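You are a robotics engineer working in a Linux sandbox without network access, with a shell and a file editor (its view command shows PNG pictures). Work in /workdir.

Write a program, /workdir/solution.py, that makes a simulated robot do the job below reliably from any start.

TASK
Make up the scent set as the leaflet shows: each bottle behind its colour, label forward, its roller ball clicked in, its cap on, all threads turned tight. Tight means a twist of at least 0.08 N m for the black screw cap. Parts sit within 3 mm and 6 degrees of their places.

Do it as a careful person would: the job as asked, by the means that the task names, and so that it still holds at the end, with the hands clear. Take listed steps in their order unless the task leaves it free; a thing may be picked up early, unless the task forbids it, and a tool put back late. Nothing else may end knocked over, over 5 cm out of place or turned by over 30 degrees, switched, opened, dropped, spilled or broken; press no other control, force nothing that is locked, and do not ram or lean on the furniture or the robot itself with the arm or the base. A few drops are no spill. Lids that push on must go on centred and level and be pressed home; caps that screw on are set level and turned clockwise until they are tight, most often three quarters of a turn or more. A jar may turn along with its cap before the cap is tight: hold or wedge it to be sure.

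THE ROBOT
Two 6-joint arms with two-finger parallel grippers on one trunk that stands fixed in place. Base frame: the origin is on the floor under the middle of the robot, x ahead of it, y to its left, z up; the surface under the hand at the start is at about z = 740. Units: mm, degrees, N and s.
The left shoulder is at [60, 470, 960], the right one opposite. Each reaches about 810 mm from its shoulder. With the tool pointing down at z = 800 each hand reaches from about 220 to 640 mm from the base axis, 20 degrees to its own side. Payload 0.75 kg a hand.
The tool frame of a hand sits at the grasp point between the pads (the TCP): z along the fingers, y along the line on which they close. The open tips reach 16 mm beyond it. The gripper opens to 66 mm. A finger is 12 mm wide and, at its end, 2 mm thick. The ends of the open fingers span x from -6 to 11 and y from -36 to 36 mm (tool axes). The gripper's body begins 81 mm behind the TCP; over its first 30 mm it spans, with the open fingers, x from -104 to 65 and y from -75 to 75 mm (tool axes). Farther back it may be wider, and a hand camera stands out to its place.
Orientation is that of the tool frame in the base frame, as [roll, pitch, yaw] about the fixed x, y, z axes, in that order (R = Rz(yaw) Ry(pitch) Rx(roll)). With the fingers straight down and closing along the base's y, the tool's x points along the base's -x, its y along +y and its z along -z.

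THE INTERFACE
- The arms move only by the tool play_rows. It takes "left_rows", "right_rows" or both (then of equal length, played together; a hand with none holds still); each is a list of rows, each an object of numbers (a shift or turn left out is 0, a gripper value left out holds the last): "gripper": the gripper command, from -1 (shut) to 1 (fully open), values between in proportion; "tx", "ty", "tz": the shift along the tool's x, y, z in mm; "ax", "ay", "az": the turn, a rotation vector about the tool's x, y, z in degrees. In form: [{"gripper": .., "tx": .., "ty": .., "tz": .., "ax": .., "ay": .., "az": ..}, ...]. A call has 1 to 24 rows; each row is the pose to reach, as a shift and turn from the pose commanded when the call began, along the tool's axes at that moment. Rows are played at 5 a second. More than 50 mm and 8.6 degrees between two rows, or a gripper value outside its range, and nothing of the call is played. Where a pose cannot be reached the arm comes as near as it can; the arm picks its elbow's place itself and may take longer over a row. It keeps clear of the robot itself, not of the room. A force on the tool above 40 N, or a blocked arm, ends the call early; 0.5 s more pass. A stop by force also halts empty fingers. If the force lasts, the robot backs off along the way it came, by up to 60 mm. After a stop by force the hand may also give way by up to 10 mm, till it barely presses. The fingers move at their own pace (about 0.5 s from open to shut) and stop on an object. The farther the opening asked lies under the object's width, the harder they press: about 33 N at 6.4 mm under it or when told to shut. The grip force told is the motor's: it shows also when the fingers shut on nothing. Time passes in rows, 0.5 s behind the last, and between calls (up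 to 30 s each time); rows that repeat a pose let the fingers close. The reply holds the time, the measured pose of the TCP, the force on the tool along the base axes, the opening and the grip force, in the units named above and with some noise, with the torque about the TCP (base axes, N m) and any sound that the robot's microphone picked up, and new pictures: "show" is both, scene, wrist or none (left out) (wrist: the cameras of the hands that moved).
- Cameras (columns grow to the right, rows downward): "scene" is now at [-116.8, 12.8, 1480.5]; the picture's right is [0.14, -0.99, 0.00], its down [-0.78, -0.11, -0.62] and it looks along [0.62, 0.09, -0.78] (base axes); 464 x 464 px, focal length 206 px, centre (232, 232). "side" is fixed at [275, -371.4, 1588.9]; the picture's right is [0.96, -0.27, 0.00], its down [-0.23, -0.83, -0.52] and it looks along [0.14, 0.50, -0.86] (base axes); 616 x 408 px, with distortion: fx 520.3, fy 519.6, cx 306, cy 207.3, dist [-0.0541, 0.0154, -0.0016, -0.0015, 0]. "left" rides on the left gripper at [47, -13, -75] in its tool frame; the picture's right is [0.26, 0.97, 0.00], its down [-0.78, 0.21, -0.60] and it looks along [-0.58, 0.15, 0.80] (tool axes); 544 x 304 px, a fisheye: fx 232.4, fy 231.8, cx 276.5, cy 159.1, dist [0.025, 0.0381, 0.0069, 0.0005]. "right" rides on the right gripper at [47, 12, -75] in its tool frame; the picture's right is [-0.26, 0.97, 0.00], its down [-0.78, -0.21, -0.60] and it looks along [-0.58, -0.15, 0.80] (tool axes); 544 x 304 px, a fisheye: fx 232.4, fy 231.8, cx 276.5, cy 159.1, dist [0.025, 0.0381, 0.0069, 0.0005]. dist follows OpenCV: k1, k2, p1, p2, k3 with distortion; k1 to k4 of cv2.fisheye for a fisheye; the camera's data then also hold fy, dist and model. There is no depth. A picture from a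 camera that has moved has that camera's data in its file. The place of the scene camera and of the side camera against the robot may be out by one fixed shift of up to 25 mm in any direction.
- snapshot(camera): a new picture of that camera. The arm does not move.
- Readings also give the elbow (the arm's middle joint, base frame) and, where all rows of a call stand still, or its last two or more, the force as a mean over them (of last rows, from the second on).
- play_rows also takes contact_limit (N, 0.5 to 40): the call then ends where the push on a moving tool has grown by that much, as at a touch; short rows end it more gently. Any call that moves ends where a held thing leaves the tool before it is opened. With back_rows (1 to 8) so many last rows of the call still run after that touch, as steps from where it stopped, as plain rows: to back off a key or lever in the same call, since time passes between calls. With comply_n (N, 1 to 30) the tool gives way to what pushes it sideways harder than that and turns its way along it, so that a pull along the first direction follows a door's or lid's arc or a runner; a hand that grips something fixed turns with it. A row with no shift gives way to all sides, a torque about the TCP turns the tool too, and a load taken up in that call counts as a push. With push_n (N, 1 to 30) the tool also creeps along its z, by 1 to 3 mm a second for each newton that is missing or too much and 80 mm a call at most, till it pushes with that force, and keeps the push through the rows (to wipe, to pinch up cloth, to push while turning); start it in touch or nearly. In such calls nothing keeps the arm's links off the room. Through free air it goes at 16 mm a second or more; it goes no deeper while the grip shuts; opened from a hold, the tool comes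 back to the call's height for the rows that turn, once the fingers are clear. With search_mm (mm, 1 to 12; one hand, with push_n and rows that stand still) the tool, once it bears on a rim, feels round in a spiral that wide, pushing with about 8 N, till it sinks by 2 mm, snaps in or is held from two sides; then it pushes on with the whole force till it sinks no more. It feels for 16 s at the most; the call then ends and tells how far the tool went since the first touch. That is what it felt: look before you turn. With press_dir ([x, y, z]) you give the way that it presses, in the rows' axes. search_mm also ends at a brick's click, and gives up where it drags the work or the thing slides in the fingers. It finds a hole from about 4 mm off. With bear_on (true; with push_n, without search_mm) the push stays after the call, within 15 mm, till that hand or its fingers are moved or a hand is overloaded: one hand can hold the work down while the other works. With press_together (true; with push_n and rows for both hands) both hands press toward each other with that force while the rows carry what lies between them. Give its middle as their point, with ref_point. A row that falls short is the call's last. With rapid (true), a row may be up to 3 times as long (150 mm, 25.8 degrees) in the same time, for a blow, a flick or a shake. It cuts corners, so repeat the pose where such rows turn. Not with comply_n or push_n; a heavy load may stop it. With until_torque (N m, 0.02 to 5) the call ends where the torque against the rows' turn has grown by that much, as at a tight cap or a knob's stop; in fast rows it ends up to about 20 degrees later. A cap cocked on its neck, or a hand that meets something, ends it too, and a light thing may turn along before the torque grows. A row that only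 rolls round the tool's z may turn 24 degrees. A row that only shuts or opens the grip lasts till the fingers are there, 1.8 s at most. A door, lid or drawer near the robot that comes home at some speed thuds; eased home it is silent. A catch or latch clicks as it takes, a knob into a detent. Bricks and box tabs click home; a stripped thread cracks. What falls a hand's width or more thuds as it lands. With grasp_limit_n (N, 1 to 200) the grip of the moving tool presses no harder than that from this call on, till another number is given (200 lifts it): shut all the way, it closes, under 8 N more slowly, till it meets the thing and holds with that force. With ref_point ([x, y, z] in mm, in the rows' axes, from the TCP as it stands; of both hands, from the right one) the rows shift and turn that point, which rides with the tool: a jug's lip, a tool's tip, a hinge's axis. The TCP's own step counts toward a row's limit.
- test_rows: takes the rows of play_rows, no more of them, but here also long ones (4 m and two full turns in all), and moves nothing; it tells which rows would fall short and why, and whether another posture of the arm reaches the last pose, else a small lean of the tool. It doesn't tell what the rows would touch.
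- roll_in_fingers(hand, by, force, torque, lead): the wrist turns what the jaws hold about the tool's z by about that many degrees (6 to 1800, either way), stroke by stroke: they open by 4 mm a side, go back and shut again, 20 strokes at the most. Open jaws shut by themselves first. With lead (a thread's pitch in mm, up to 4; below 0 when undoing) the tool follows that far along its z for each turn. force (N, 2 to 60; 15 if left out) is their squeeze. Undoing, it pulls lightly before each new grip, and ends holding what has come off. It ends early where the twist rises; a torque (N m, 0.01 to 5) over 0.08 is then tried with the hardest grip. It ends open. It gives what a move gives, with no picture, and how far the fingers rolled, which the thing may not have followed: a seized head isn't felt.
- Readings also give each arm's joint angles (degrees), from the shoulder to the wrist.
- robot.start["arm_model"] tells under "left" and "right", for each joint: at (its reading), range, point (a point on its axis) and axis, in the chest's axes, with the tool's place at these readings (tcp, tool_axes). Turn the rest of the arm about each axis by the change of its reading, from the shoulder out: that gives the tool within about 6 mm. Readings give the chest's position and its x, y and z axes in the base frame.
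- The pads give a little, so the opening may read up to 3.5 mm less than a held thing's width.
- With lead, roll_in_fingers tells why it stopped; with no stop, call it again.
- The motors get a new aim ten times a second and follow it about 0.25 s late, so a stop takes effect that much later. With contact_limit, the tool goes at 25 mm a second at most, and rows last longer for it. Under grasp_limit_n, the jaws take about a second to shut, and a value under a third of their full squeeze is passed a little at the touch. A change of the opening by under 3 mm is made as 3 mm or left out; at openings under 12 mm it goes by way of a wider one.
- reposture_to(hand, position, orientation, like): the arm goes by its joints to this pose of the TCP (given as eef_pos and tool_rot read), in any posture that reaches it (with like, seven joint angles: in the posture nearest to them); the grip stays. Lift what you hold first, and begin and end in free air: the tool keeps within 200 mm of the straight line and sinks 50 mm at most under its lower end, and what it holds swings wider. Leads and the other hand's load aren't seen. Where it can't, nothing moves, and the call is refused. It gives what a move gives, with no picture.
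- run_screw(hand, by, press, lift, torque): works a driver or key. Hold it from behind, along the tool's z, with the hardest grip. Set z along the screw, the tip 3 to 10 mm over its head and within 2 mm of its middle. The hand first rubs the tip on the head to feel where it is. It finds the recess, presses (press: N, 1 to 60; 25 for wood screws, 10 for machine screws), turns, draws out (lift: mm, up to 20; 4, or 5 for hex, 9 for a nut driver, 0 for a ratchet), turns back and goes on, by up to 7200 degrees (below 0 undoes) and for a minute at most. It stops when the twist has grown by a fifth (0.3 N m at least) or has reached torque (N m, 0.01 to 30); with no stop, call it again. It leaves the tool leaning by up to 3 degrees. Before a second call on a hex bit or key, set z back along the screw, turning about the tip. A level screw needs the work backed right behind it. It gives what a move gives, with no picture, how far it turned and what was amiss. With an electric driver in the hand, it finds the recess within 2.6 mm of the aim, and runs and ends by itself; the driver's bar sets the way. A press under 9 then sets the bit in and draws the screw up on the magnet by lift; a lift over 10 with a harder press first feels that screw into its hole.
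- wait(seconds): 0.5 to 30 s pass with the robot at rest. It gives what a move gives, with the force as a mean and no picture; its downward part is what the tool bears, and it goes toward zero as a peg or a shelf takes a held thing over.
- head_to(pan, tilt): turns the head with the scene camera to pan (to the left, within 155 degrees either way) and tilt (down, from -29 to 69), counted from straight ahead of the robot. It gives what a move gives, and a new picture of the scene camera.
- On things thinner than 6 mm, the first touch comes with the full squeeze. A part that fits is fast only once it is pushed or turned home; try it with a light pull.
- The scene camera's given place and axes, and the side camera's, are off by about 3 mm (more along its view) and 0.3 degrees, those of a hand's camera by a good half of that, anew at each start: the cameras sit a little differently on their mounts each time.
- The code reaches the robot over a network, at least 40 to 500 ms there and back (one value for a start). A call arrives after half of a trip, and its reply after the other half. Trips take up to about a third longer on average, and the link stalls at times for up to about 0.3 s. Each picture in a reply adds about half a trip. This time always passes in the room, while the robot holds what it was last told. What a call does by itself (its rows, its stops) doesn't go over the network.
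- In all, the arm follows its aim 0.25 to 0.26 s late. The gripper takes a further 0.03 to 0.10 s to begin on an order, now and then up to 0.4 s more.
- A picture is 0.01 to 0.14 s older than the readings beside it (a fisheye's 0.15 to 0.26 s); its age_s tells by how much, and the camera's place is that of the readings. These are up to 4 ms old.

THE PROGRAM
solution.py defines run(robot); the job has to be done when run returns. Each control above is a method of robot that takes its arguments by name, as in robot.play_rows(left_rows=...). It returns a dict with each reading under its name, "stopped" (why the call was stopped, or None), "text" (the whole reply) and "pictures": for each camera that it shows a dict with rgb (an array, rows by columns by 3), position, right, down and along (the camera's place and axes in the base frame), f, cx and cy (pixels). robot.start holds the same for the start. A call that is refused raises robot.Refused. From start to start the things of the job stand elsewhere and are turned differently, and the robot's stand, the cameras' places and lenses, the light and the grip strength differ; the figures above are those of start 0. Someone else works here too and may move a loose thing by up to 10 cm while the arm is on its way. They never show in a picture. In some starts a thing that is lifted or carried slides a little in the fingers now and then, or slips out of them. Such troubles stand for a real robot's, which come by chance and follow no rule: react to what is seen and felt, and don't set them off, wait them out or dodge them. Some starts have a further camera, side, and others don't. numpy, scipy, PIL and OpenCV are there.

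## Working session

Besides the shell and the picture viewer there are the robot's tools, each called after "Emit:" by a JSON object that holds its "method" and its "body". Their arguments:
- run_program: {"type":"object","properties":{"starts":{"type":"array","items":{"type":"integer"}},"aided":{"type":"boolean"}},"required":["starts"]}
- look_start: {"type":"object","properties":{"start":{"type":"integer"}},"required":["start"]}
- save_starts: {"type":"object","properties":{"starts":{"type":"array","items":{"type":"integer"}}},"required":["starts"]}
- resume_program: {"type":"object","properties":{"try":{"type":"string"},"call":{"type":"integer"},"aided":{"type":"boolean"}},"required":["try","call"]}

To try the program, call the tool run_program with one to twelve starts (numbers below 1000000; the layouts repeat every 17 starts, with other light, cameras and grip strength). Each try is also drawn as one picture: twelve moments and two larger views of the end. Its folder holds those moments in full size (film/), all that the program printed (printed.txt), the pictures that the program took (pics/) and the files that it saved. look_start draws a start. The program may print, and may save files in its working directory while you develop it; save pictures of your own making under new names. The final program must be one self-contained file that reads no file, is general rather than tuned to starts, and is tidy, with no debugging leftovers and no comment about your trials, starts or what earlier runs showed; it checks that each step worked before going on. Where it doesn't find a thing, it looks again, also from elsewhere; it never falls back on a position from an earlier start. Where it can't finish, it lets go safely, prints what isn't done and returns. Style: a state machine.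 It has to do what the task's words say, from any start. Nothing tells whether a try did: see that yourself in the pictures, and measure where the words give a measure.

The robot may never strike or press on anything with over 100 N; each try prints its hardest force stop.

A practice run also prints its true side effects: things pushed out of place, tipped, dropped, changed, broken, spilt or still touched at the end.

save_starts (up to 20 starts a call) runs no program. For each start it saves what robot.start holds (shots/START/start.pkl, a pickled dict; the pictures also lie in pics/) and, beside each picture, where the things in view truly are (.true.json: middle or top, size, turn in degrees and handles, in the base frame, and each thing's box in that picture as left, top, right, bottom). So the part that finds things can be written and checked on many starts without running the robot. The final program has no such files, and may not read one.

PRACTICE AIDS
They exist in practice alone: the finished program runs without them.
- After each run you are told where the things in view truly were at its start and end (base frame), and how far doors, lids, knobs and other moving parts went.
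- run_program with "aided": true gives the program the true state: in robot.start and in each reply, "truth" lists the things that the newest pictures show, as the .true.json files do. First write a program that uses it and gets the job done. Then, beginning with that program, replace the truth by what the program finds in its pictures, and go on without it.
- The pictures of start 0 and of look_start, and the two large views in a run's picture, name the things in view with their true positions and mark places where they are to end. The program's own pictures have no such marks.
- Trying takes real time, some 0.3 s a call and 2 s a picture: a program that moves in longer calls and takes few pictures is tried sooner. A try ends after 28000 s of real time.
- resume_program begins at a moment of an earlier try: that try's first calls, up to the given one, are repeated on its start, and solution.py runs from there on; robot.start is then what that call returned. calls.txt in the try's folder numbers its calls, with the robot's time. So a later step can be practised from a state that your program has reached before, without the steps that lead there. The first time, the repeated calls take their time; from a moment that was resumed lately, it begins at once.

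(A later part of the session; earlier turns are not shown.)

```bash
cd /workdir && cat parts/70_job.py
```

```text
# ---------------------------------------------------------------- the job

class Job:
    """The state machine. Each state is a method that returns the name of the next one."""

    def __init__(self, robot):
        self.robot = robot
        self.arms = [Arm(robot, "left"), Arm(robot, "right")]
        self.survey = Survey(self.arms)
        self.bench = Bench(self.survey)
        self.planner = Planner(self.bench, self.arms)
        self.hands = [Hand(arm, self.planner) for arm in self.arms]
        self.hand = self.hands[0]
        self.colour, self.kind, self.part, self.move = None, None, None, None  # the step of the leaflet that is in hand
        self.block_known, self.stock_taken, self.last_seen = False, False, None
        self.visits, self.given_up = Counter(), set()
        self.state = "orient"

    def run(self):
        while self.state:
            self.step()

    def step(self):
        self.visits[self.state] += 1
        self.visits[self.state, self.colour, self.kind] += 1
        try:
            self.state = getattr(self, self.state)()
        except (Trouble, self.robot.Refused) as trouble:
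            print(f"Trouble in {self.state}: {trouble}")
            self.state = "recover" if self.visits["recover"] < 40 else None

    def tried(self, state):
        """How often a state has been entered for the step that is in hand."""
        return self.visits[state, self.colour, self.kind]

    def use(self, arm):
        """Gives the room to one arm."""
        other = self.hands[1 - self.arms.index(arm)]
        self.hand = other
        other.park()
        self.hand = self.hands[self.arms.index(arm)]
        return self.hand

    def nearest_first(self, point):
        return sorted(self.arms, key=lambda arm: norm(arm.shoulder - point))

    def choose(self):
        """Goes by the leaflet: the block, then all bottles, all roller balls and all caps."""
        if self.visits["choose"] > 250 or self.visits["recover"] > 30:
            return "finish"
        if not self.block_known:
            return "locate_block" if self.visits["locate_block"] < 8 else "finish"
        if not self.stock_taken:
            return "take_stock"
        if not self.planner.block_is_handy() and self.visits["slide_block"] < 8:
            return "slide_block"
        for level, colour in itertools.product(range(3), COLOURS):
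            stack = self.bench.stacks[colour]
            if colour in self.given_up or len(stack) > level and stack[level].fast:
                continue
            self.colour, self.kind = colour, (BOTTLES[colour], ROLLER, CAP)[level]
            if self.tried("recover") > 7:
                self.given_up.add(colour)
                continue
            if len(stack) > level:
                self.part = stack[level]
                return "click_roller" if self.kind is ROLLER else "screw_cap"
            parts = [part for part in self.bench.loose if part.kind is self.kind]
            if not parts:
                return "find"
            self.part = min(parts, key=lambda part: part.middle[0] + 2 * part.tilt)
            return "fetch" if self.part.sure else "examine"
        return "finish"

    # getting to know the table

    def orient(self):
        """Clears the scene camera's view and finds the board."""
        for hand in self.hands:
            arm = hand.arm
            self.survey.see_fingers(View(self.robot.start["pictures"][arm.side], arm))
            hand.go(arm.sweep(arm.q, arm.solve(parking(arm))))
            hand.parked = True
        view = self.scene()
        board, score = best_match(view, BOARD_PATTERN, TABLE_Z + BOARD_HEIGHT, (480, 70), 200, range(-30, 31, 2), 6)
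        print("board", score)
        self.survey.place("board", board, [15, 15, 0.3, 0.1, 0.1, 2])
        self.survey.place("block", shifted(board, Z * BLOCK_HEIGHT), np.ones(6))
        return "locate_block"

    def scene(self):
        return View(self.robot.snapshot(camera="scene")["pictures"]["scene"])

    def areas(self):
        """Points from over which the whole of the table within reach can be seen."""
        on_board = [apply(self.bench.board, [0, y, 15]) for y in (0, 220, -220)]
        return on_board + [np.array([280, y, TABLE_Z + 15]) for y in (-30, 220, -250)]

    def locate_block(self):
        """Looks for the block with the scene camera, and where that fails with the hands' cameras."""
        for hand in self.hands:
            hand.park()
        for area in [None] + self.areas():
            if area is None:
                view, around, radius = self.scene(), (400, 30), 280
            else:
                hand = self.use(self.nearest_first(area)[0])
                view, around, radius = hand.view_of(area, 200, hand.heading_to(area), 10), area, 160
            if view is None:
                continue
            block, score = best_match(view, BLOCK_PATTERN, TABLE_Z + BLOCK_HEIGHT + 8, around, radius, range(0, 360, 5), 4)
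            print("locate", area, score, block[:3, 3], heading_of(block[:3, 0]))
            if score > 0.12:
                block[2, 3] = self.bench.ground(block[:3, 3], bare=True)[0] + BLOCK_HEIGHT
                if self.block_found_at(block):
                    return "choose"
        raise Trouble("the block is not to be seen")

    def block_found_at(self, rough):
        """Measures the block, and with it the arms, from three sides with each hand. Tells whether the views agree."""
        self.survey.place("block", rough, [20, 20, 5, 3, 3, 6])
        agreed = 0
        for arm in sorted(self.nearest_first(rough[:3, 3]), key=lambda arm: self.hands[self.arms.index(arm)].parked):
            hand, locked = self.use(arm), False
            for heading, distance in ((0, 150), (70, 100), (-70, 100)):
                block = self.bench.block
                view = hand.view_of(block[:3, 3], distance, hand.heading_to(block[:3, 3]) + heading * arm.sign)
                if view is None:
                    continue
                seen_at, yaws = block, heading_of(block[:3, 0]) + np.arange(-14, 15, 2)
                if not locked:
                    seen_at, score = best_match(view, BLOCK_PATTERN, block[2, 3], block[:3, 3], 70, yaws, 2.5)
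                    print("match", score, twist_between(block, seen_at))
                hiding = [corners for part in self.bench.loose for corners in part.corners]
                hiding += [apply(seen_at @ inverse(block), corners) for part in self.bench.placed for corners in part.corners]
                if self.survey.update(view, "block", hiding, None if locked else seen_at):
                    agreed, locked = agreed + 1, True
                    if not self.stock_taken:
                        self.survey.update(view, "board", BLOCK.corners(self.bench.block))
                print("block", agreed, arm.offsets, self.bench.block[:3, 3])
            if not agreed:
                break
        self.block_known = agreed >= 2
        return self.block_known

    def take_stock(self):
        """Finds the parts at each end of the board."""
        for arm in sorted(self.arms, key=lambda arm: arm is not self.hand.arm):
            hand = self.use(arm)
            middle = apply(self.bench.board, [0, 220 * arm.sign, 15 + 10 * arm.sign])
            views = [view for view in (hand.view_of(middle, 150, heading * arm.sign, 15) for heading in (-80, 0, 80)) if view]
            for view in views:
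                self.survey.update(view, "board", BLOCK.corners(self.bench.block))
            for kind in BOTTLES.values() if arm.side == "left" else (CAP, ROLLER):
                self.take_note(kind, views)
        self.stock_taken = True
        return "choose"

    def take_note(self, kind, views):
        """Adds the missing parts of a kind that these views show. Tells whether there were any."""
        missing = kind.count - sum(part.kind is kind for part in self.bench.parts)
        found = self.bench.search(kind, views)[:missing] if missing and views else []
        for part in found:
            self.bench.add(part)
        for part in found:
            for view, free in self.bench.sights(part, views):
                part.read_marks(view, free)
            print("found", kind.name, part.middle, round(part.tilt), part.votes)
        return bool(found)

    def slide_block(self):
        """Draws the heavy block along the table to where both hands can work on it."""
        path = self.planner.block_path()
        chosen = self.planner.block_grip(path)
        if chosen is None:
            raise Trouble("no grip on the block is within reach")
        arm, grip, thickness, path = chosen
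        hand = self.use(arm)
        hand.travel(backed(self.bench.block @ grip, HOVER + 10), thickness + 2 * FINGER_GAP)
        self.see_block(hand.look())
        self.block_known = False
        hand.close_on(self.bench.block @ grip, thickness, 20)
        try:
            hand.drag(grip, path)
        except Trouble as trouble:
            print(f"The block was not drawn all the way: {trouble}")
        hand.release()
        self.survey.doubt("board", [2, 2, 0, 0, 0, 0.4])
        self.block_found_at(self.bench.block)
        return "choose"

    # looking closely

    def hidden_by_load(self, view):
        return self.hand.held.kind.shape.corners(view.tool @ self.hand.in_hand) if self.hand.held else []

    def see_block(self, view):
        """Corrects the block's pose by a close view, from the posture in which the hand is about to act."""
        hiding = [corners for part in self.bench.parts for corners in part.corners] + self.hidden_by_load(view)
        block, score = BLOCK.fit(self.bench.block, [(view, view.free_of(hiding))], [3, 3, 0.7, 0, 0, 1.5])
        print("  block", round(score, 2), twist_between(self.bench.block, block))
        if score < 0.45:
            self.block_known = False
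            raise Trouble("the block is not where it was")
        self.survey.poses["block"] = block

    def see_part(self, part, view, doubt=5.0):
        """Corrects the pose of a part that stands or lies by a close view. Tells whether it is there."""
        sights = self.bench.sights(part, [view], self.hidden_by_load(view))
        T, score = None, 0.0
        for shift in (0, X, -X, Y, -Y) if sights else ():
            guess = Part(part.kind, shifted(part.T, 1.5 * doubt * shift))
            fit = self.bench.fit_resting(guess, sights, doubt, (12, 6, 3, 2) if doubt > 2 else (6, 3, 2))
            T, score = max((T, score), fit, key=lambda fit: fit[1])
            if score > 0.75:
                break
        print("  see", part.kind.name, round(score, 2), twist_between(part.T, T) if score else None)
        if score < 0.55:
            return False
        part.T = T
        part.read_marks(*sights[0])
        return True

    def see_on_bottle(self, part, view):
        """Corrects the poses of the block, a bottle and the part on it. Returns how high that sits; None if it is not there."""
        self.see_block(view)
        seat = self.bench.place_for(part.kind, self.colour)
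        part.T = pose(seat[:3, 3] + Z * np.clip(part.T[2, 3] - seat[2, 3], 0, part.kind.depth), seat)
        self.see_part(self.bench.stacks[self.colour][0], view, 1.5)
        seat, sights = self.bench.place_for(part.kind, self.colour), self.bench.sights(part, [view])
        fits = [part.kind.shape.fit(shifted(seat, Z * height), sights, [0.6, 0.6, 3, 0, 0, 0], (6, 3, 2), sunk=PLUG * (part.kind is ROLLER))
                for height in (part.T[2, 3] - seat[2, 3], 0, part.kind.depth / 2, part.kind.depth) if sights]
        T, score = max(fits, key=lambda fit: fit[1], default=(None, 0.0))
        print("  on bottle", round(score, 2), twist_between(seat, T), "bottle", twist_between(self.bench.place_for(BOTTLES[self.colour], self.colour), self.bench.stacks[self.colour][0].T))
        if score < 0.45:
            return None
        part.T = T
        return T[2, 3] - seat[2, 3]

    # fetching

    def lose(self, part):
        """Forgets where a part was, but for a hint where to look for it."""
        print(f"The {part.kind.name} is not where it was.")
        self.last_seen = part.middle
        self.bench.forget(part)
        return "find"

    def find(self):
        """Looks for a missing part, first around where it was last, then all over the table."""
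        areas = self.areas()
        if self.last_seen is not None:
            areas = [np.r_[self.last_seen[:2], areas[0][2]]] + sorted(areas, key=lambda area: norm(area - self.last_seen))
        swing = 25 * self.tried("find") % 75
        for area in areas:
            hand = self.use(self.nearest_first(area)[0])
            views = [hand.view_of(area, 150, hand.heading_to(area) + heading + swing, 15) for heading in (-100, -25, 50)]
            if self.take_note(self.kind, [view for view in views if view]):
                return "choose"
        if any(part.kind is self.kind for part in self.bench.loose):
            return "choose"
        raise Trouble(f"no {self.kind.name} is to be seen")

    def examine(self):
        """Looks at the faces that have not been seen, to find a bottle's label or a cap's opening."""
        part = self.part
        hand = self.use(self.nearest_first(part.middle)[0])
        for _ in range(4):
            outward = hand.heading_to(part.middle)
            faces = [(vote - abs(wrap(heading_of(-normal) - outward)) / 1800, heading_of(-normal))
                     for vote, (_, normal) in zip(part.votes, part.marks()) if normal[2] > -0.5]
            view = hand.view_of(part.middle, 70, max(faces)[1], 15)
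            if view and not self.see_part(part, view):
                return self.lose(part)
            print("examine", part.votes)
            if part.sure:
                return "fetch"
        raise Trouble(f"it is not clear which way the {part.kind.name} faces")

    def fetch(self):
        """Picks up the part in a grip that suits its next move."""
        part, place = self.part, self.bench.place_for(self.kind, self.colour)
        self.move = move = self.planner.plan(part, place, self.bench.stacks[self.colour])
        if move is None:
            raise Trouble(f"the {part.kind.name} is out of reach")
        hand, expected = self.use(move.arm), part.T
        hand.travel(backed(part.T @ move.grip, HOVER), 2 * (part.kind.radius + FINGER_GAP))
        if not self.see_part(part, hand.look()):
            return self.lose(part)
        change = twist_between(expected, part.T)
        if norm(change[:3]) > 14 or norm(change[3:]) > 15 or not part.sure:
            return "choose"
        hand.take(part, move.grip)
        print("took", part.kind.name, hand.arm.side, hand.arm.width, hand.in_hand[:3, 3], inverse(move.grip)[:3, 3])
        self.bench.forget(part)
        hand.move(shifted(hand.arm.T, Z * 28), step=8)
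        return "insert" if norm(move.target[:3, 3] - place[:3, 3]) < 1 else "set_down"

    def carry(self, height):
        """Brings the part to this height over its target, and sees how it sits in the fingers. Returns the view."""
        hand = self.hand
        hand.travel(shifted(self.move.target @ self.move.grip, Z * height))
        view = hand.look()
        hand.see_held(view)
        return view

    def set_down(self):
        """Puts the part on a free spot, from where it can be taken in a better grip."""
        hand, part = self.hand, self.hand.held
        self.carry(25)
        hand.dip(self.move.target, 0, -3, within=2.0)
        hand.release()
        part.T = pose(np.r_[part.T[:2, 3], self.move.target[2, 3]], self.move.target)
        self.bench.add(part)
        return "choose"

    # assembling

    def insert(self):
        """Puts the held part into its pocket, into the bottle's neck or over it."""
        hand, kind, stack = self.hand, self.kind, self.bench.stacks[self.colour]
        view = self.carry(kind.overhead)
        self.see_block(view)
        if stack:
            self.see_part(stack[0], view, 1.5)
        target = self.bench.place_for(kind, self.colour)
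        if kind is CAP:
            over_ball = shifted(hand.tool_for(target), Z * 34)
            hand.move(over_ball, step=10)
            hand.arm.settle(over_ball, hand.in_hand[:3, 3], within=1.5, height=3.0)
        hand.arm.sounds = ""
        if not any(hand.dip(target, kind.depth, kind.depth - 8, 0.7 if kind.round else 1.0) < kind.depth - 3 for _ in range(3)):
            raise Trouble(f"the {kind.name} does not go into its place")
        self.part.T = hand.load
        self.bench.add(self.part, self.colour)
        if not kind.round:
            return "seat_bottle"
        if kind is CAP or hand.lean > 15:
            hand.release()
        return "click_roller" if kind is ROLLER else "screw_cap"

    def seat_bottle(self):
        """Lowers the bottle to the bottom of its pocket and checks how it stands."""
        hand, part = self.hand, self.part
        target = self.bench.place_for(self.kind, self.colour)
        hand.go(hand.arm.line(hand.tool_for(target), 4), learn=False)
        hand.sink(hand.height_over(target) + 3, rows=1)
        hand.release()
        part.T = target
        if not self.see_part(part, hand.look(), 2.5):
            return self.lose(part)
        error = twist_between(target, part.T)
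        part.fast = norm(error[:3]) < 4 and norm(error[3:]) < 10
        if not part.fast:
            self.bench.forget(part)
            self.bench.add(part)
        return "choose"

    def take_in_place(self):
        """Grips the roller ball or cap that sits on its bottle from straight above. Tells whether it is there."""
        part, arms = self.part, sorted(self.arms, key=lambda arm: arm is not self.hand.arm)
        move = self.planner.upright_move(part, self.bench.stacks[self.colour], arms)
        if move is None:
            raise Trouble(f"no hand can stand upright over the {self.colour} bottle")
        hand = self.use(move.arm)
        hand.travel(backed(part.T @ move.grip, HOVER), 2 * (part.kind.radius + FINGER_GAP))
        turn = part.T[:3, :3] @ move.grip[:3, :3]
        if self.see_on_bottle(part, hand.look()) is None:
            return False
        hand.take(part, pose(apply(move.grip, AXIAL_PINCH), part.T[:3, :3].T @ turn) @ pose(-AXIAL_PINCH))
        print("  took", hand.arm.width, hand.in_hand[:3, 3], hand.arm.q)
        return True

    def click_roller(self):
        """Presses the roller ball home. It has to be heard to snap, or to bear the full push twice and then sit low."""
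        part = self.part
        if not self.hand.held and not self.take_in_place():
            return self.lose(part)
        hand = self.hand
        hand.press()
        snapped = "snap" in hand.arm.sounds
        hand.release()
        height = self.see_on_bottle(part, hand.look())
        if height is None:
            return self.lose(part)
        part.fast = height < 4 if snapped else height < 2 and self.tried("click_roller") > 2
        if not part.fast:
            raise Trouble("the roller ball has not clicked in")
        return "choose"

    def screw_cap(self):
        """Gives the cap one stroke. It is done when the twist has risen and it sits down on the bottle's shoulder."""
        part = self.part
        if not self.take_in_place():
            return self.lose(part)
        hand = self.hand
        tight = hand.screw()
        hand.release()
        if not tight and self.tried("screw_cap") < 9:
            return "screw_cap"
        height = self.see_on_bottle(part, hand.look())
        part.fast = tight and height is not None and height < 4
        if not part.fast:
            raise Trouble("the cap is not screwed home")
        return "choose"

    # ending

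    def recover(self):
        """Gets the hand clear. A part that is still loose in the fingers is tried again, or else put aside."""
        hand, part = self.hand, self.hand.held
        if part and part not in self.bench.placed and hand.holds():
            hand.move(shifted(hand.arm.T, Z * 30), step=10)
            if self.block_known and 0 < self.tried("insert") % 3:
                return "insert"
            self.move = self.planner.move_aside(hand.arm, part, hand.in_hand)
            return "set_down" if self.move else "insert"
        hand.release()
        if part and part not in self.bench.placed:
            return self.lose(part)
        return "choose"

    def finish(self):
        for hand in self.hands:
            hand.park()
        for colour, stack in self.bench.stacks.items():
            done = sum(part.fast for part in stack)
            if done < 3:
                print(f"Not done for the {colour} bottle: {', '.join(STEPS[done:])}.")


def run(robot):
    Job(robot).run()
```

```bash
cd /workdir && cat parts/50_survey.py parts/55_parts.py
```

```text
# ---------------------------------------------------------------- calibration and the large things

class Survey:
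    """A Kalman filter over both arms' joint offsets and camera mounts, the board's pose and the block's pose."""

    SLOTS = {"left": 0, "right": 12, "board": 24, "block": 30}
    JITTER = np.array([0.3, 0.3, 0.3, 0.15, 0.15, 0.1])  # what the arm model leaves unexplained in one picture

    def __init__(self, arms):
        self.arms = arms
        arm = np.array([1.2, 0.6, 0.8, 3, 2, 2.5, 1.7, 1.7, 2.5, 0.2, 0.2, 0.2])
        self.covariance = np.diag(np.r_[arm, arm, np.ones(12)] ** 2)
        self.poses = {}

    def place(self, name, T, spread):
        """Starts afresh with the pose of the board or the block."""
        span = slice(self.SLOTS[name], self.SLOTS[name] + 6)
        self.covariance[span], self.covariance[:, span] = 0, 0
        self.covariance[span, span] = np.diag(np.square(spread))
        self.poses[name] = T

    def doubt(self, name, spread):
        """Allows for the board or the block having moved by about so much."""
        span = slice(self.SLOTS[name], self.SLOTS[name] + 6)
        self.covariance[span, span] += np.diag(np.square(spread))

    def _rows(self, view, name, T, points, normals):
        arm, first = view.arm, self.SLOTS[view.arm.side]
        rows = np.zeros((len(points), 42))
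        about_eye = twist_rows(view, points, normals, view.eye)
        tool = view.tool[:3, :3]
        rows[:, first:first + 6] = -about_eye @ arm.jacobian(view.reading + arm.offsets, view.eye)
        rows[:, first + 6:first + 12] = -about_eye @ block_diag(tool, tool)
        rows[:, self.SLOTS[name]:self.SLOTS[name] + 6] = twist_rows(view, points, normals, T[:3, 3])
        rows[:, 36:] = -twist_rows(view, points, normals, view.tool[:3, 3])
        return rows

    def _state(self, view, change):
        """The camera's pose and the things' poses after a change of the state."""
        arm, first = view.arm, self.SLOTS[view.arm.side]
        offsets, eye = arm.offsets + change[first:first + 6], nudged(arm.eye, change[first + 6:first + 12])
        camera = nudged(arm.forward(view.reading + offsets), change[36:]) @ eye
        return camera, {name: nudged(T, change[self.SLOTS[name]:][:6]) for name, T in self.poses.items()}

    def update(self, view, name, hiding=(), seen_at=None):
        """Fits a hand camera's view of the board or the block, and takes it in if it agrees. Tells whether it did.

        seen_at is where the thing roughly appears, if that is far from where it is believed to be.
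        """
        shape, weight, enough = {"board": (BOARD, 0.5, 0.45), "block": (BLOCK, 1.0, 0.68)}[name]
        prior, change = block_diag(self.covariance, np.diag(self.JITTER ** 2)), np.zeros(42)
        view.refresh()
        free, T = view.free_of(hiding), self.poses[name]
        points, normals = map(np.vstack, list(zip(*shape.edges(T, view.eye, 8.0)))[:2])
        rows = self._rows(view, name, T, points, normals)
        doubt = np.sqrt(np.sum(rows @ prior * rows, axis=1).max())
        if seen_at is not None:
            shift = np.sum((apply(seen_at @ inverse(T), points) - points) * twist_rows(view, points, normals, X)[:, :3], axis=1)
            change, doubt = robust_step(rows, shift, 10.0, prior, change)[0], 4.0
        for reach in [reach for reach in (28, 14, 7) if reach < 5 * doubt] + [4, 2, 2]:
            view.T, poses = self._state(view, change)
            points, normals, offsets, in_sight = shape.measure(view, poses[name], reach, free, 8.0)
            rows = self._rows(view, name, poses[name], points, normals)
            step, posterior = robust_step(rows * weight, offsets * weight, reach / 4, prior, change)
            change += step
        if np.sum(np.abs(offsets) < 1.2) < enough * max(in_sight, 40) or change @ np.linalg.solve(prior, change) > 70:
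            print("rejected", name, np.sum(np.abs(offsets) < 1.2), in_sight, change @ np.linalg.solve(prior, change))
            view.refresh()
            return False
        self._accept(view, change, posterior)
        return True

    def see_fingers(self, view):
        """Learns how the camera sits on its mount from where it sees the empty fingers."""
        arm, first = view.arm, self.SLOTS[view.arm.side] + 6
        prior, change = block_diag(self.covariance, np.diag(self.JITTER ** 2)), np.zeros(42)
        for reach in (10, 6, 3, 2):
            view.T = nudged(arm.eye, change[first:first + 6])
            outlines = [silhouette((FINGER[0] + Y * view.width / 2) * [1, side, 1], view.eye, 3.0) for side in (-1, 1)]
            points, normals = map(np.vstack, zip(*outlines))
            offsets, _, found = view.find_edges(points, normals, "black", reach, np.ones_like(view.free))
            found &= points[:, 2] > -28
            rows = np.zeros((found.sum(), 42))
            rows[:, first:first + 6] = -twist_rows(view, points[found], normals[found], view.eye)
            step, posterior = robust_step(rows * 0.3, offsets[found] * 0.3, reach / 10, prior, change)
            change += step
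        self._accept(view, change, posterior)

    def _accept(self, view, change, posterior):
        view.T, poses = self._state(view, change)
        self.poses.update(poses)
        self.covariance = posterior[:36, :36]
        for arm in self.arms:
            first = self.SLOTS[arm.side]
            arm.offsets, arm.eye = arm.offsets + change[first:first + 6], nudged(arm.eye, change[first + 6:first + 12])


def best_match(view, layers, z, around, radius, yaws, cell, free=None):
    """Searches a level for a flat pattern.

    layers: (cue, [(x, y, length, width, weight)]), later rectangles drawn over earlier ones.
    Returns the best pose and its score, which is 1 for a perfect match that is all in sight.
    """
    size = max(np.hypot(abs(x) + length / 2, abs(y) + width / 2) for _, parts in layers for x, y, length, width, _ in parts)
    half, wide = int(size / cell) + 1, int((size + radius) / cell) + 1
    gx, gy = np.meshgrid(*[np.arange(-wide, wide + 1) * cell] * 2)
    grid = np.stack([around[0] + gx, around[1] + gy, np.full(gx.shape, z)], -1)
    seen = view.sample(view.free if free is None else free, grid)
    maps = [((2 * view.sample(view.cue(cue), grid) - 1) * seen).astype(np.float32) for cue, _ in layers]
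    px, py = np.meshgrid(*[np.arange(-half, half + 1) * cell] * 2)
    best, best_score = None, -np.inf
    for yaw in yaws:
        c, s, _ = direction(yaw)
        u, v = c * px + s * py, c * py - s * px
        score, total = 0, 0
        for image, (_, parts) in zip(maps, layers):
            pattern = np.zeros(px.shape, np.float32)
            for x, y, length, width, weight in parts:
                pattern[(np.abs(u - x) <= length / 2) & (np.abs(v - y) <= width / 2)] = weight
            score = score + cv2.matchTemplate(image, pattern, cv2.TM_CCORR)
            total += np.abs(pattern).sum()
        _, top, _, (i, j) = cv2.minMaxLoc(score / total)
        if top > best_score:
            best, best_score = upright(grid[j + half, i + half], yaw), top
    return best, best_score


BOARD_PATTERN = [("blue", [(0, 0, 250, 660, -1), (0, 0, 190, 600, 1)])]
BLOCK_PATTERN = [("white", [(0, 0, BLOCK_LENGTH + 30, BLOCK_WIDTH + 30, -0.5), (0, 0, BLOCK_LENGTH, BLOCK_WIDTH, 1)]
                  + [(*POCKETS[c][:2], 30, 30, -1) for c in COLOURS] + [(*PATCHES[c][:2], 30, 14, -1) for c in COLOURS])]
BLOCK_PATTERN += [(c, [(*PATCHES[c][:2], 28, 12, 3)]) for c in COLOURS]


# ---------------------------------------------------------------- the small parts

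class Part:
    """A bottle, roller ball or cap whose pose is known. It moves with the estimate of the thing that it is tied to."""

    def __init__(self, kind, T):
        self.kind, self._local, self._poses, self._base = kind, T, {"room": pose()}, "room"
        self.votes = np.zeros(len(kind.aliases))  # for each of the poses that share its outline
        self.fast = False  # whether it is seated, clicked in or screwed tight

    @property
    def T(self):
        return self._poses[self._base] @ self._local

    @T.setter
    def T(self, T):
        self._local = inverse(self._poses[self._base]) @ T

    def tie_to(self, poses, name):
        self._local, self._poses, self._base = inverse(poses[name]) @ self.T, poses, name

    @property
    def middle(self):
        return apply(self.T, Z * self.kind.height / 2)

    @property
    def tilt(self):
        return angle_between(self.T[:3, 2], Z)

    @property
    def corners(self):
        return self.kind.shape.corners(self.T)

    @property
    def sure(self):
        """Whether it is known which face bears the label, or which end is open."""
        return len(self.votes) == 1 or self.votes[0] - self.votes[1:].max() > 0.6

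    def marks(self):
        """For each alias, the middle of the face that would bear the label or the opening, and that face's normal."""
        middle, normal = (np.zeros(3), -Z) if self.kind is CAP else (np.array([0, -14, 43]), -Y)
        return [(apply(self.T @ alias, middle), (self.T @ alias)[:3, :3] @ normal) for alias in self.kind.aliases]

    def read_marks(self, view, free):
        """Lets a view vote on where the label or the opening is, and renames the axes to suit."""
        if len(self.votes) == 1:
            return
        for i, (alias, (middle, normal)) in enumerate(zip(self.kind.aliases, self.marks())):
            facing = unit(view.eye - middle) @ normal
            points = apply(self.T @ alias, MOUTH_POINTS if self.kind is CAP else LABEL_POINTS)
            seen = view.sample(free, points) > 0
            if facing < 0.27 or seen.mean() < 0.7 or norm(view.eye - middle) > 280:
                continue
            if self.kind is CAP:
                inner, rim = np.split(view.sample(view.value, points), 2)
                evidence = (0.47 - np.median(inner) / max(np.median(rim), 0.01)) / 0.12
            else:
                evidence = (0.18 - np.median(view.sample(view.saturation, points)[seen])) / 0.07
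            self.votes[i] += np.clip(evidence, -1, 1) * min(1, facing / 0.5)
        best = int(np.argmax(self.votes))
        self.T, self.votes = self.T @ self.kind.aliases[best], np.roll(self.votes, -best)

    def solids(self):
        kind = self.kind
        if kind is ROLLER:
            return [Solid(self.T, 16, 16, PLUG, 23, 8), Solid(self.T, 11, 11, 0, PLUG, 5.5)]
        if kind is CAP:
            return [Solid(self.T, 26, 26, 0, kind.height, 13)]
        return [Solid(self.T, 28, 28, 0, SHOULDER, 3), Solid(self.T, 17, 17, SHOULDER, NECK_TOP, 8.5)]


class Bench:
    """What is known of everything on the table."""

    def __init__(self, survey):
        self.survey, self.loose = survey, []
        self.stacks = {colour: [] for colour in COLOURS}  # the parts that are in place, from the bottle upwards

    @property
    def board(self):
        return self.survey.poses["board"]

    @property
    def block(self):
        return self.survey.poses["block"]

    @property
    def placed(self):
        return [part for stack in self.stacks.values() for part in stack]

    @property
    def parts(self):
        return self.loose + self.placed

    def add(self, part, colour=None):
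        """Takes note of a part that lies loose, or that is in its place for this colour."""
        part.tie_to(self.survey.poses, "block" if colour else "board")
        (self.stacks[colour] if colour else self.loose).append(part)

    def forget(self, part):
        for parts in [self.loose, *self.stacks.values()]:
            if part in parts:
                parts.remove(part)

    def place_for(self, kind, colour):
        """Where a part of this colour's bottle belongs."""
        if not kind.round:
            return self.block @ pose(POCKETS[colour] - Z * POCKET_DEPTH)
        return self.stacks[colour][0].T @ pose(Z * (NECK_TOP - kind.depth))

    def ground(self, points, bare=False):
        """The height of the surface under these points, without the block if bare, and whether that is the rack."""
        def over(T, length, width):
            return np.all(np.abs(apply(inverse(T), points)[..., :2]) < [length / 2, width / 2], axis=-1)
        rack = over(self.board @ RACK_ON_BOARD, RACK_LENGTH, RACK_WIDTH)
        z = np.where(over(self.board, BOARD_DEPTH + 4, BOARD_LENGTH + 4), self.board[2, 3], TABLE_Z) + rack * RACK_HEIGHT
        return np.where(over(self.block, BLOCK_LENGTH, BLOCK_WIDTH) & (not bare), self.block[2, 3], z), rack

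    def rest_pose(self, kind, middle, heading=None):
        """The pose of a part that stands with its middle over this point, or lies there with its top to the heading."""
        z, in_rack = self.ground(np.asarray(middle, float))
        if heading is None:
            return upright([middle[0], middle[1], z - PLUG * (in_rack and kind is ROLLER)])
        return pose([middle[0], middle[1], z + kind.radius], rot(Z * heading) @ rot(Y * 90)) @ pose(-Z * kind.height / 2)

    def sights(self, part, views, held=()):
        """The views that are near enough to the part, each with the pixels where nothing known stands before it."""
        sights = []
        for view in views:
            distance = norm(part.middle - view.eye)
            if distance < 360 and view.sample(view.free, np.vstack(part.corners)).any():
                bodies = [corners for other in self.parts if norm(other.middle - part.middle) > 14
                          and norm(other.middle - view.eye) < distance + 5 for corners in other.corners] + list(held)
                if part.middle[2] < self.block[2, 3] - 5 and self._behind_block(view.eye, part.middle):
                    bodies += BLOCK.corners(self.block)
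                sights.append((view, view.free_of(bodies)))
        return sights

    def _behind_block(self, eye, point):
        ray = np.linspace(point, eye, 60)
        solid = Solid(self.block, BLOCK_LENGTH, BLOCK_WIDTH, -BLOCK_HEIGHT, 0)
        return solid.distance(ray).min() < solid.distance(point) - 1

    def fit_resting(self, part, sights, doubt, reaches=(8, 4, 2, 2)):
        """Fits a part that stands or lies. Returns its pose and how well it agrees with the pictures."""
        lying = part.tilt > 45
        spread = [doubt, doubt, 1.0, 1.0 * lying, 1.0 * lying, 15 * (lying or not part.kind.round)]
        sunk = self.ground(part.middle)[0] - part.T[2, 3]
        return part.kind.shape.fit(part.T, sights, spread, reaches, part.middle, sunk * (sunk > 4))

    def search(self, kind, views):
        """The loose parts of a kind that these views show and that are not known yet, the surest first."""
        found = []
        for seed in self._seeds(kind, views):
            if any(norm((part.middle - seed)[:2]) < part.kind.radius + 3 for part in self.parts + [f[1] for f in found]):
                continue
            score, part = self._explain(kind, seed, views)
            if score > 0.55:
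                found.append((score, part))
        fresh = []
        for _, part in sorted(found, key=lambda item: -item[0]):
            if all(min(s.distance(part.middle) for s in other.solids()) > 0.6 * kind.radius for other in self.parts + fresh):
                fresh.append(part)
        return fresh

    def _seeds(self, kind, views, cell=3.0):
        """The places where the kind's cue gathers, in all views at once."""
        x, y = np.meshgrid(np.arange(-360, BOARD_DEPTH / 2 + 25, cell), np.arange(-450, 420, cell))
        grid = apply(self.board, np.stack([x, y, 0 * x], -1))
        ground, in_rack = self.ground(grid)
        known = [corners for part in self.parts for corners in part.corners]
        frees = [view.free_of(known + (BLOCK.corners(self.block) if kind is ROLLER else [])) for view in views]
        seeds = []
        for height in {kind.radius, 0.5 * kind.height if kind.round else 50.0}:
            grid[..., 2] = ground + height - PLUG / 2 * in_rack * (kind is ROLLER)
            votes, seen = 0.0, 0.3
            for view, free in zip(views, frees):
                weight = view.sample(free, grid) * (np.linalg.norm(grid - view.eye, axis=-1) < 360)
                votes, seen = votes + view.sample(view.cue(kind.cue), grid) * weight, seen + weight
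            votes = (votes / seen * (grid[..., 0] > 170)).astype(np.float32)
            votes = cv2.GaussianBlur(votes, (0, 0), 0.5 * kind.radius / cell) - cv2.GaussianBlur(votes, (0, 0), 2 * kind.radius / cell)
            peaks = (votes > 0.12) & (votes == cv2.dilate(votes, np.ones((5, 5), np.uint8)))
            seeds += zip(votes[peaks], grid[peaks])
        return [seed for _, seed in sorted(seeds, key=lambda item: -item[0])[:8 + 4 * kind.count]]

    def _explain(self, kind, seed, views):
        """The standing or lying part near a seed that fits the views best, with its score."""
        sights = self.sights(Part(kind, self.rest_pose(kind, seed)), views)
        standing = [self.rest_pose(kind, seed) @ pose(R=rot(Z * yaw)) for yaw in ([0] if kind.round else [0, 30, 60])]
        lying = [self.rest_pose(kind, seed, heading) for heading in range(0, 180 if kind is CAP else 360, 30)]
        best = (0.0, None)
        for guesses in (standing, lying) if sights else ():
            rough = [self.fit_resting(Part(kind, T), sights, 8, (10, 5)) for T in guesses]
            for T, _ in sorted(rough, key=lambda item: -item[1])[:3]:
                T, score = self.fit_resting(Part(kind, T), sights, 4, (4, 2, 2))
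                best = max(best, (score * (self._filled(Part(kind, T), sights) > 0.45), Part(kind, T)), key=lambda item: item[0])
            if best[0] > 0.8:
                break
        return best

    @staticmethod
    def _filled(part, sights):
        """How much of the part's inside shows its cue."""
        kind = part.kind
        heights = (10, 16) if kind is ROLLER else np.linspace(0.15, 0.8, 4) * kind.height
        points = apply(part.T, np.vstack([ring(0.75 * kind.radius, z, 8) for z in heights]))
        seen = [view.sample(view.cue(kind.cue), points)[view.sample(free, points) > 0] for view, free in sights]
        return float(np.concatenate(seen).mean()) if sum(map(len, seen)) else 0.0
```

```bash
cd /workdir && cat parts/60_plan.py; cat tools/build.sh tools/devhead.py tools/resume.py
```

```text
# ---------------------------------------------------------------- planning

PINCH = np.array([1.0, 0, 13])  # the point of the tool at which the pads bear
AXIAL_PINCH = np.array([0.4, 0, 13])  # the same for a part that is to turn about the wrist's axis
STROKE = 320.0  # how far the wrist rolls in one go
HOVER = 45.0  # how far back the tool stands for a look at what it is about to take
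FINGER_GAP = 6.0  # between a part and each open finger

FINGER_POINTS = np.vstack([np.linspace(corners[:2], corners[2:], 5).reshape(-1, 3) for piece, count in zip(FINGER, (14, 4))
                           for corners in np.linspace(piece[:4], piece[-4:], count)])
PALM_POINTS = np.vstack([[[x, y, -76] for x in np.linspace(-108, 69, 13) for y in np.linspace(-79, 79, 11)],
                         box(44, 70, -68, -66) + X * 47, box(177, 158, -135, -111) - X * 19.5, ring(60, -200, 8)])

Move = namedtuple("Move", "cost arm grip target")  # grip: the tool's pose in the part's axes; target: the part's next pose


def parking(arm):
    return tool_down([330, 440 * arm.sign, 990], 0)


def hand_points(opening):
    finger = FINGER_POINTS + Y * opening / 2
    return np.vstack([finger, finger * [1, -1, 1], PALM_POINTS])


def gap_to(solids, points):
    """The least distance of the points from the solids, as far as it is under 40 mm."""
    low, high = points.min(0) - 40, points.max(0) + 40
    near = [s for s in solids if np.all((s.centre + s.radius > low) & (s.centre - s.radius < high))]
    return min([40.0] + [float(s.distance(points).min()) for s in near])


class Planner:
    """Chooses the arm, the grip and the way."""

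    def __init__(self, bench, arms):
        self.bench, self.arms = bench, arms

    def surfaces(self, block=True):
        """What the fingertips may come close to."""
        board = self.bench.board
        solids = [Solid(pose(Z * TABLE_Z), 3000, 3000, -500, 0), Solid(board, BOARD_DEPTH, BOARD_LENGTH, -BOARD_HEIGHT, 0),
                  Solid(board @ RACK_ON_BOARD, RACK_LENGTH, RACK_WIDTH, 0, RACK_HEIGHT)]
        return solids + [Solid(self.bench.block, BLOCK_LENGTH, BLOCK_WIDTH, -BLOCK_HEIGHT, 0)] * block

    def things(self, without=()):
        """What the hand has to keep well away from: the parts, and the leaflet that leans behind the board."""
        leaflet = Solid(self.bench.board @ pose([125, 0, -BOARD_HEIGHT], rot(Y * 20)), 30, 500, 0, 300)
        return [solid for part in self.bench.parts if part not in without for solid in part.solids()] + [leaflet]

    def rate(self, arm, tool, opening, surfaces, things):
        """What it costs to bring the open hand to this pose and away again; infinite where that cannot be done."""
        hand = hand_points(opening)
        points = apply(tool, hand)
        if gap_to(surfaces, points) < 1.2:
            return np.inf
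        q = arm.solve(tool)
        if q is None or any(arm.within_range(arm.refine(T, q)) is None for T in (backed(tool, HOVER), shifted(tool, Z * 35))):
            return np.inf
        gap = gap_to(things, np.vstack([points] + [apply(backed(tool, back), hand) for back in (HOVER / 2, HOVER)]))
        if gap < 2.5:
            return np.inf
        return 6 / gap + 3 * ramp(q[2], 80, 33) ** 2 + ramp(q[4], 35, 20) + abs(q[3]) / 90 + (q[5] / 200) ** 2

    # parts

    def plan(self, part, goal, below):
        """The next move that takes a part to its goal on the parts below: straight there, or else to a better spot."""
        kind, rated = part.kind, {}
        surfaces, things = self.surfaces(), self.things([part] + below)

        def rate(arm, tool):
            key = (arm.side, tool.round(2).tobytes())
            if key not in rated:
                rated[key] = self.rate(arm, tool, 2 * (kind.radius + FINGER_GAP), surfaces, things)
            return rated[key]

        move = self._best_move(kind, part.T, [goal], kind.steepest, rate)
        for spot in self._free_spots(part) if move is None else ():
            standing = [spun(self.bench.rest_pose(kind, spot), yaw) for yaw in range(0, 360, 360 if kind.round else 30)]
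            standing = [T for T in standing if self._best_move(kind, T, [goal], kind.steepest, rate)]
            move = self._best_move(kind, part.T, standing, 144, rate)
            if move is None:
                lying = [self.bench.rest_pose(kind, spot, heading) for heading in range(0, 360, 45)]
                lying = [T for T in lying if self._best_move(kind, T, standing[:3], 144, rate)]
                move = self._best_move(kind, part.T, lying, 144, rate, any_face=True)
            if move:
                break
        return move

    def _best_move(self, kind, T, targets, steepest, rate, any_face=False):
        """The cheapest way to take a part from the pose T to one of the targets, or None."""
        best = Move(np.inf, None, None, None)
        leans = sorted(range(-steepest, steepest + 1, 12), key=abs)
        for lean, height, arm in itertools.product(leans, kind.pinches, self.arms):
            grip = tool_down(Z * height, 0, lean) @ pose(-PINCH)
            base = 0.04 * min(abs(lean), abs(abs(lean) - 90)) + 0.3 * kind.pinches.index(height)
            if base >= best.cost or not targets or not self._spins(kind, targets[0], grip, 90):
                continue
            picks = [(rate(arm, spun(T, spin) @ grip), spin) for spin in self._spins(kind, T, grip, 15 if kind.round else 90)]
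            for cost, spin in sorted(picks)[:1 if kind.round else 4]:
                for target in targets if base + cost < best.cost else ():
                    for again in self._spins(kind, target, grip, 15 if kind.round else 90) if kind.round or any_face else [spin]:
                        total = base + cost + rate(arm, spun(target, again) @ grip)
                        if total < best.cost:
                            best = Move(total, arm, spun(np.eye(4), spin) @ grip, spun(target, again - spin))
        return best if best.arm else None

    @staticmethod
    def _spins(kind, T, grip, step):
        """The turns of a grip about the part's axis at which the fingers close level and point well downwards."""
        tools = {spin: spun(T, spin) @ grip for spin in range(0, 360, step if abs(T[2, 2]) > 0.7 else 90)}
        return [spin for spin, tool in tools.items() if abs(tool[2, 1]) < 0.35 and tool[2, 2] < -0.6]

    def upright_move(self, part, stack, arms):
        """The first of these arms that can take a part in its place from straight above, with its wrist wound back."""
        surfaces, things = self.surfaces(), self.things(stack)
        for arm, spin in itertools.product(arms, (0, 180)):
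            q = arm.solve(spun(part.T, spin) @ tool_down(Z * part.kind.pinches[0], 0) @ pose(-PINCH))
            if q is not None:
                tool = arm.forward(q - arm.clockwise * (arm.clockwise @ q + STROKE / 2))
                grip = tool_down(Z * part.kind.pinches[0], heading_of(-(inverse(part.T) @ tool)[:3, 0])) @ pose(-AXIAL_PINCH)
                if self.rate(arm, part.T @ grip, 2 * (part.kind.radius + FINGER_GAP), surfaces, things) < np.inf:
                    return Move(0, arm, grip, part.T)
        return None

    def move_aside(self, arm, part, in_hand):
        """A move that stands or lays the held part on a free spot, in the grip that it has; or None."""
        surfaces, things, grip = self.surfaces(), self.things(), inverse(in_hand)
        lying = angle_between((arm.T @ in_hand)[:3, 2], Z) > 45
        for spot in self._free_spots(part):
            poses = [rot(Z * yaw) for yaw in range(0, 360, 30)]
            now = arm.T @ in_hand
            level = rot(np.cross(now[:3, 2], now[:3, 2] * [1, 1, 0] if lying else Z) / RAD) @ now[:3, :3]
            middle = self.bench.ground(spot)[0] + (part.kind.radius if lying else part.kind.height / 2)
            targets = [pose([*spot[:2], middle], R @ level) @ pose(-Z * part.kind.height / 2) for R in poses]
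            costs = [self.rate(arm, T @ grip, 2 * (part.kind.radius + FINGER_GAP), surfaces, things) for T in targets]
            if min(costs) < np.inf:
                return Move(min(costs), arm, grip, targets[int(np.argmin(costs))])
        return None

    def _free_spots(self, part):
        """Level places with room around them, where a part can be set down to be taken anew."""
        board = self.bench.board
        spots = [np.array([x, y, TABLE_Z]) for x in (250, 290) for y in (-300, -230, 170, 240)]
        spots += [apply(board, [x, y, 0]) for x in (-65, -20) for y in range(-120, 121, 40)]
        solids = self.things([part]) + self.surfaces()[2:]
        spots = [spot for spot in spots if gap_to(solids, spot[None] + Z * 5) >= 40 and norm((spot - part.middle)[:2]) > 30]
        return sorted(spots, key=lambda spot: norm(spot - part.middle) + 150 * (spot[2] > TABLE_Z + 1))[:8]

    # travel

    def route(self, arm, goal, body, step):
        """Joint paths up, across and down to the goal, as low as the hand and its load stay clear."""
        end = arm.solve(goal)
        if end is None:
            end = arm.within_range(arm.refine(goal, arm.q), slack=9)
        if end is None:
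            raise Trouble(f"the {arm.side} arm cannot reach a pose")
        solids = self.surfaces() + self.things()
        for level in np.arange(min(arm.p[2], goal[2, 3]), 1100, 12):
            first, last = self._raised(arm, arm.q, level), self._raised(arm, end, level)
            across = arm.sweep(first, last, step)
            postures = np.linspace([first] + across[:-1], across, 2, endpoint=False).reshape(-1, 6).tolist() + [last]
            if all(gap_to(solids, apply(arm.forward(q), body)) > 9 for q in postures):
                break
        up = arm.line(arm.forward(first)) if level > arm.p[2] + 1 else []
        down = arm.line(goal, start=last) if level > goal[2, 3] + 1 else []
        return up, across, down

    @staticmethod
    def _raised(arm, q, level):
        """The posture with the tool lifted to a level, and drawn towards the shoulder if it reaches no higher."""
        T = arm.forward(q)
        inward = unit((arm.shoulder - T[:3, 3]) * [1, 1, 0])
        for drawn in (0, 4, 8, 16, 32, -16, -32) if level > T[2, 3] else ():
            raised = arm.within_range(arm.refine(shifted(T, Z * (level - T[2, 3]) + inward * drawn), q), slack=4)
            if raised is not None:
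                return raised
        return q

    def viewpoint(self, arm, point, offset, heading, lean=0.0):
        """A tool pose that has the point at this offset in the tool's axes, leaning outwards as far as reach asks; or None."""
        outward = np.cross(unit((point - arm.shoulder) * [1, 1, 0]), Z)
        solids = self.surfaces() + self.things()
        for extra in sorted(range(-20, 51, 5), key=abs):
            R = rot(outward * extra) @ tool_down(point, heading, lean)[:3, :3]
            T = pose(point - R @ offset, R)
            if arm.solve(T) is not None and gap_to(solids, apply(T, hand_points(arm.opening))) > 10:
                return T
        return None

    # the block

    def block_is_handy(self):
        """Whether the block lies flat where the right hand can stand upright over every pocket."""
        block = self.bench.block
        tops = [apply(block, POCKETS[colour] + Z * 110) for colour in COLOURS]
        corners = apply(inverse(self.bench.board), BLOCK.corners(block)[0])
        return (angle_between(block[:3, 2], Z) < 2.5 and corners[:, 0].max() < -BOARD_DEPTH / 2 - 2
                and all(norm((top - self.arms[1].shoulder)[:2]) < 580 and norm((top - self.arms[0].shoulder)[:2]) < 650
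                        for top in tops))

    def block_path(self):
        """Places (x, y, yaw) along which the block can slide to the bare table in front of the board."""
        block = self.bench.block
        start = np.array([*block[:2, 3], heading_of(block[:3, 0])])
        solids = self.things(self.bench.placed) + self.surfaces()[2:3]
        outline = rectangle(-Z * 28, X * BLOCK_LENGTH / 2, Y * BLOCK_WIDTH / 2, 7.0, 0.0)[0]

        def places(a, b):
            return np.linspace(a, b, int(norm((b - a) * [1, 1, 2]) / 12) + 2)[1:]

        def cost(path):
            points = [apply(upright([x, y, self.bench.board[2, 3] + BLOCK_HEIGHT], yaw), outline) for x, y, yaw in path]
            gaps = np.array([min(gap_to(solids, P), P[:, 0].min() - 165) for P in points])
            return len(path) + np.sum(np.maximum(35 - gaps, 0) ** 3) / 1500

        paths = []
        for turn in (wrap(90 - start[2]), wrap(-90 - start[2])):
            end = np.array([*WORKPLACE, start[2] + turn])
            for dx, dy, share in itertools.product((0, -40, -80, -120), (-80, -40, 0, 40), (-0.2, 0, 0.5, 1)):
                via = start + [dx, dy, share * turn]
                paths.append(np.vstack([places(start, via), places(via, end)]))
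        return min(sorted(paths, key=len)[:80], key=cost)

    def block_grip(self, path):
        """The arm, the grip on a wall between or beside the pockets, that wall's thickness, and how much of the path it serves."""
        block, things, best = self.bench.block, self.things(self.bench.placed), (np.inf, None)
        walls = [([x, 9], 90, 25) for x in (0, -55, 55)] + [([x, -21], 0, 30) for x in (-27.5, 27.5, -82.5, 82.5)]
        for arm, (site, heading, thickness), flip, lean in itertools.product(self.arms, walls, (0, 180), (0, 15, -15, 30, -30)):
            tip = np.r_[site, -13] + direction(heading + flip) * (2.8 + 0.24 * lean)
            grip = tool_down(tip, heading + flip, lean) @ pose(-Z * 16)
            cost = self.rate(arm, block @ grip, thickness + 2 * FINGER_GAP, self.surfaces(block=False), self.things())
            q, served = arm.solve(block @ grip), 0
            for x, y, yaw in path if cost < np.inf else ():
                tool = upright([x, y, block[2, 3]], yaw) @ grip
                q = arm.within_range(arm.refine(tool, q))
                if q is None or gap_to(things, apply(tool, hand_points(thickness))) < 5:
                    break
                served += 1
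            cost += norm(site) / 30 + abs(lean) / 20 + 8 * (1 - served / len(path)) + 2 * (served < len(path))
            if served >= min(3, len(path)) and cost < best[0]:
                best = (cost, (arm, grip, thickness, path[:served]))
        return best[1]


#!/bin/bash
# build.sh [extra files]: development build
cd /workdir; cat parts/*.py "$@" tools/devhead.py > solution.py; python3 -m py_compile solution.py && wc -l solution.py


# ================================================================ development harness
import pickle, time, traceback, glob, io, builtins
np.set_printoptions(precision=2, suppress=True, linewidth=200)
OUT = open("out.txt", "w")
LOG, STATES, T0 = [], [], time.time()
def say(*a):
    builtins.print(f"[{len(LOG)}]", *[round(float(x), 2) if isinstance(x, (float, np.floating)) else x for x in a], file=OUT, flush=True)
print = say
class Recorder:
    def __init__(self, robot):
        self._robot, self.start, self.Refused = robot, robot.start, robot.Refused
        self.last = robot.start; self.time = robot.start["time"]
    def __getattr__(self, name):
        def call(**kw):
            try:
                d = getattr(self._robot, name)(**kw)
            except self.Refused as e:
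                LOG.append((name, kw, {"refused": str(e)})); say("REFUSED", name, e); raise
            LOG.append((name, kw, d)); self.last = d; self.time = d.get("time", self.time)
            if d.get("stopped"): say("STOPPED", name, d["stopped"][:150])
            if d.get("heard"): say("HEARD", d["heard"])
            return d
        return call
def _named():
    return {"robot": None, **{k.name: k for k in [*BOTTLES.values(), ROLLER, CAP]}, **{n: v for n, v in globals().items() if isinstance(v, type) and v.__module__ == Job.__module__}}
def freeze(job):
    ids = {id(v): k for k, v in _named().items() if v is not None}; ids[id(job.robot)] = "robot"
    f = io.BytesIO(); p = pickle.Pickler(f); p.persistent_id = lambda o: ids.get(id(o)); p.dump(job); return f.getvalue()
def thaw(blob, robot):
    names = {**_named(), "robot": robot}
    u = pickle.Unpickler(io.BytesIO(blob)); u.persistent_load = names.get; return u.load()
def run(robot):
    rec = Recorder(robot)
    try:
        if globals().get("RESUME") and robot.start["time"] > 1:
            job = thaw(base64.b64decode(RESUME), rec); say("resumed in", job.state, robot.start["time"])
        else:
            job = Job(rec)
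        if "experiment" in globals(): return experiment(job, rec)
        while job.state and job.state != globals().get("STOP_AT"):
            STATES.append((len(LOG), job.state, freeze(job))); say("==", job.state, job.colour, "t=%.0f" % rec.time, "real %.0f" % (time.time() - T0))
            job.step()
    except Exception:
        traceback.print_exc(file=OUT); traceback.print_exc()
    finally:
        OUT.flush()
        try: STATES.append((len(LOG), job.state, freeze(job)))
        except Exception: pass
        pickle.dump((robot.start, LOG), open("log.pkl", "wb")); pickle.dump(STATES, open("states.pkl", "wb"))
# resume.py RUN CALL : writes exp/resume.py with the job's state at that call
import pickle,sys,glob,base64
S=pickle.load(open(glob.glob(f'/workdir/runs/{sys.argv[1]}*/states.pkl')[0],'rb'))
n,state,blob=[s for s in S if s[0]==int(sys.argv[2])][-1 if len(sys.argv)<4 else int(sys.argv[3])]
open('/workdir/exp/resume.py','w').write(f'\nimport base64\nRESUME = {base64.b64encode(blob)!r}\n');print(n,state,len(blob))
```

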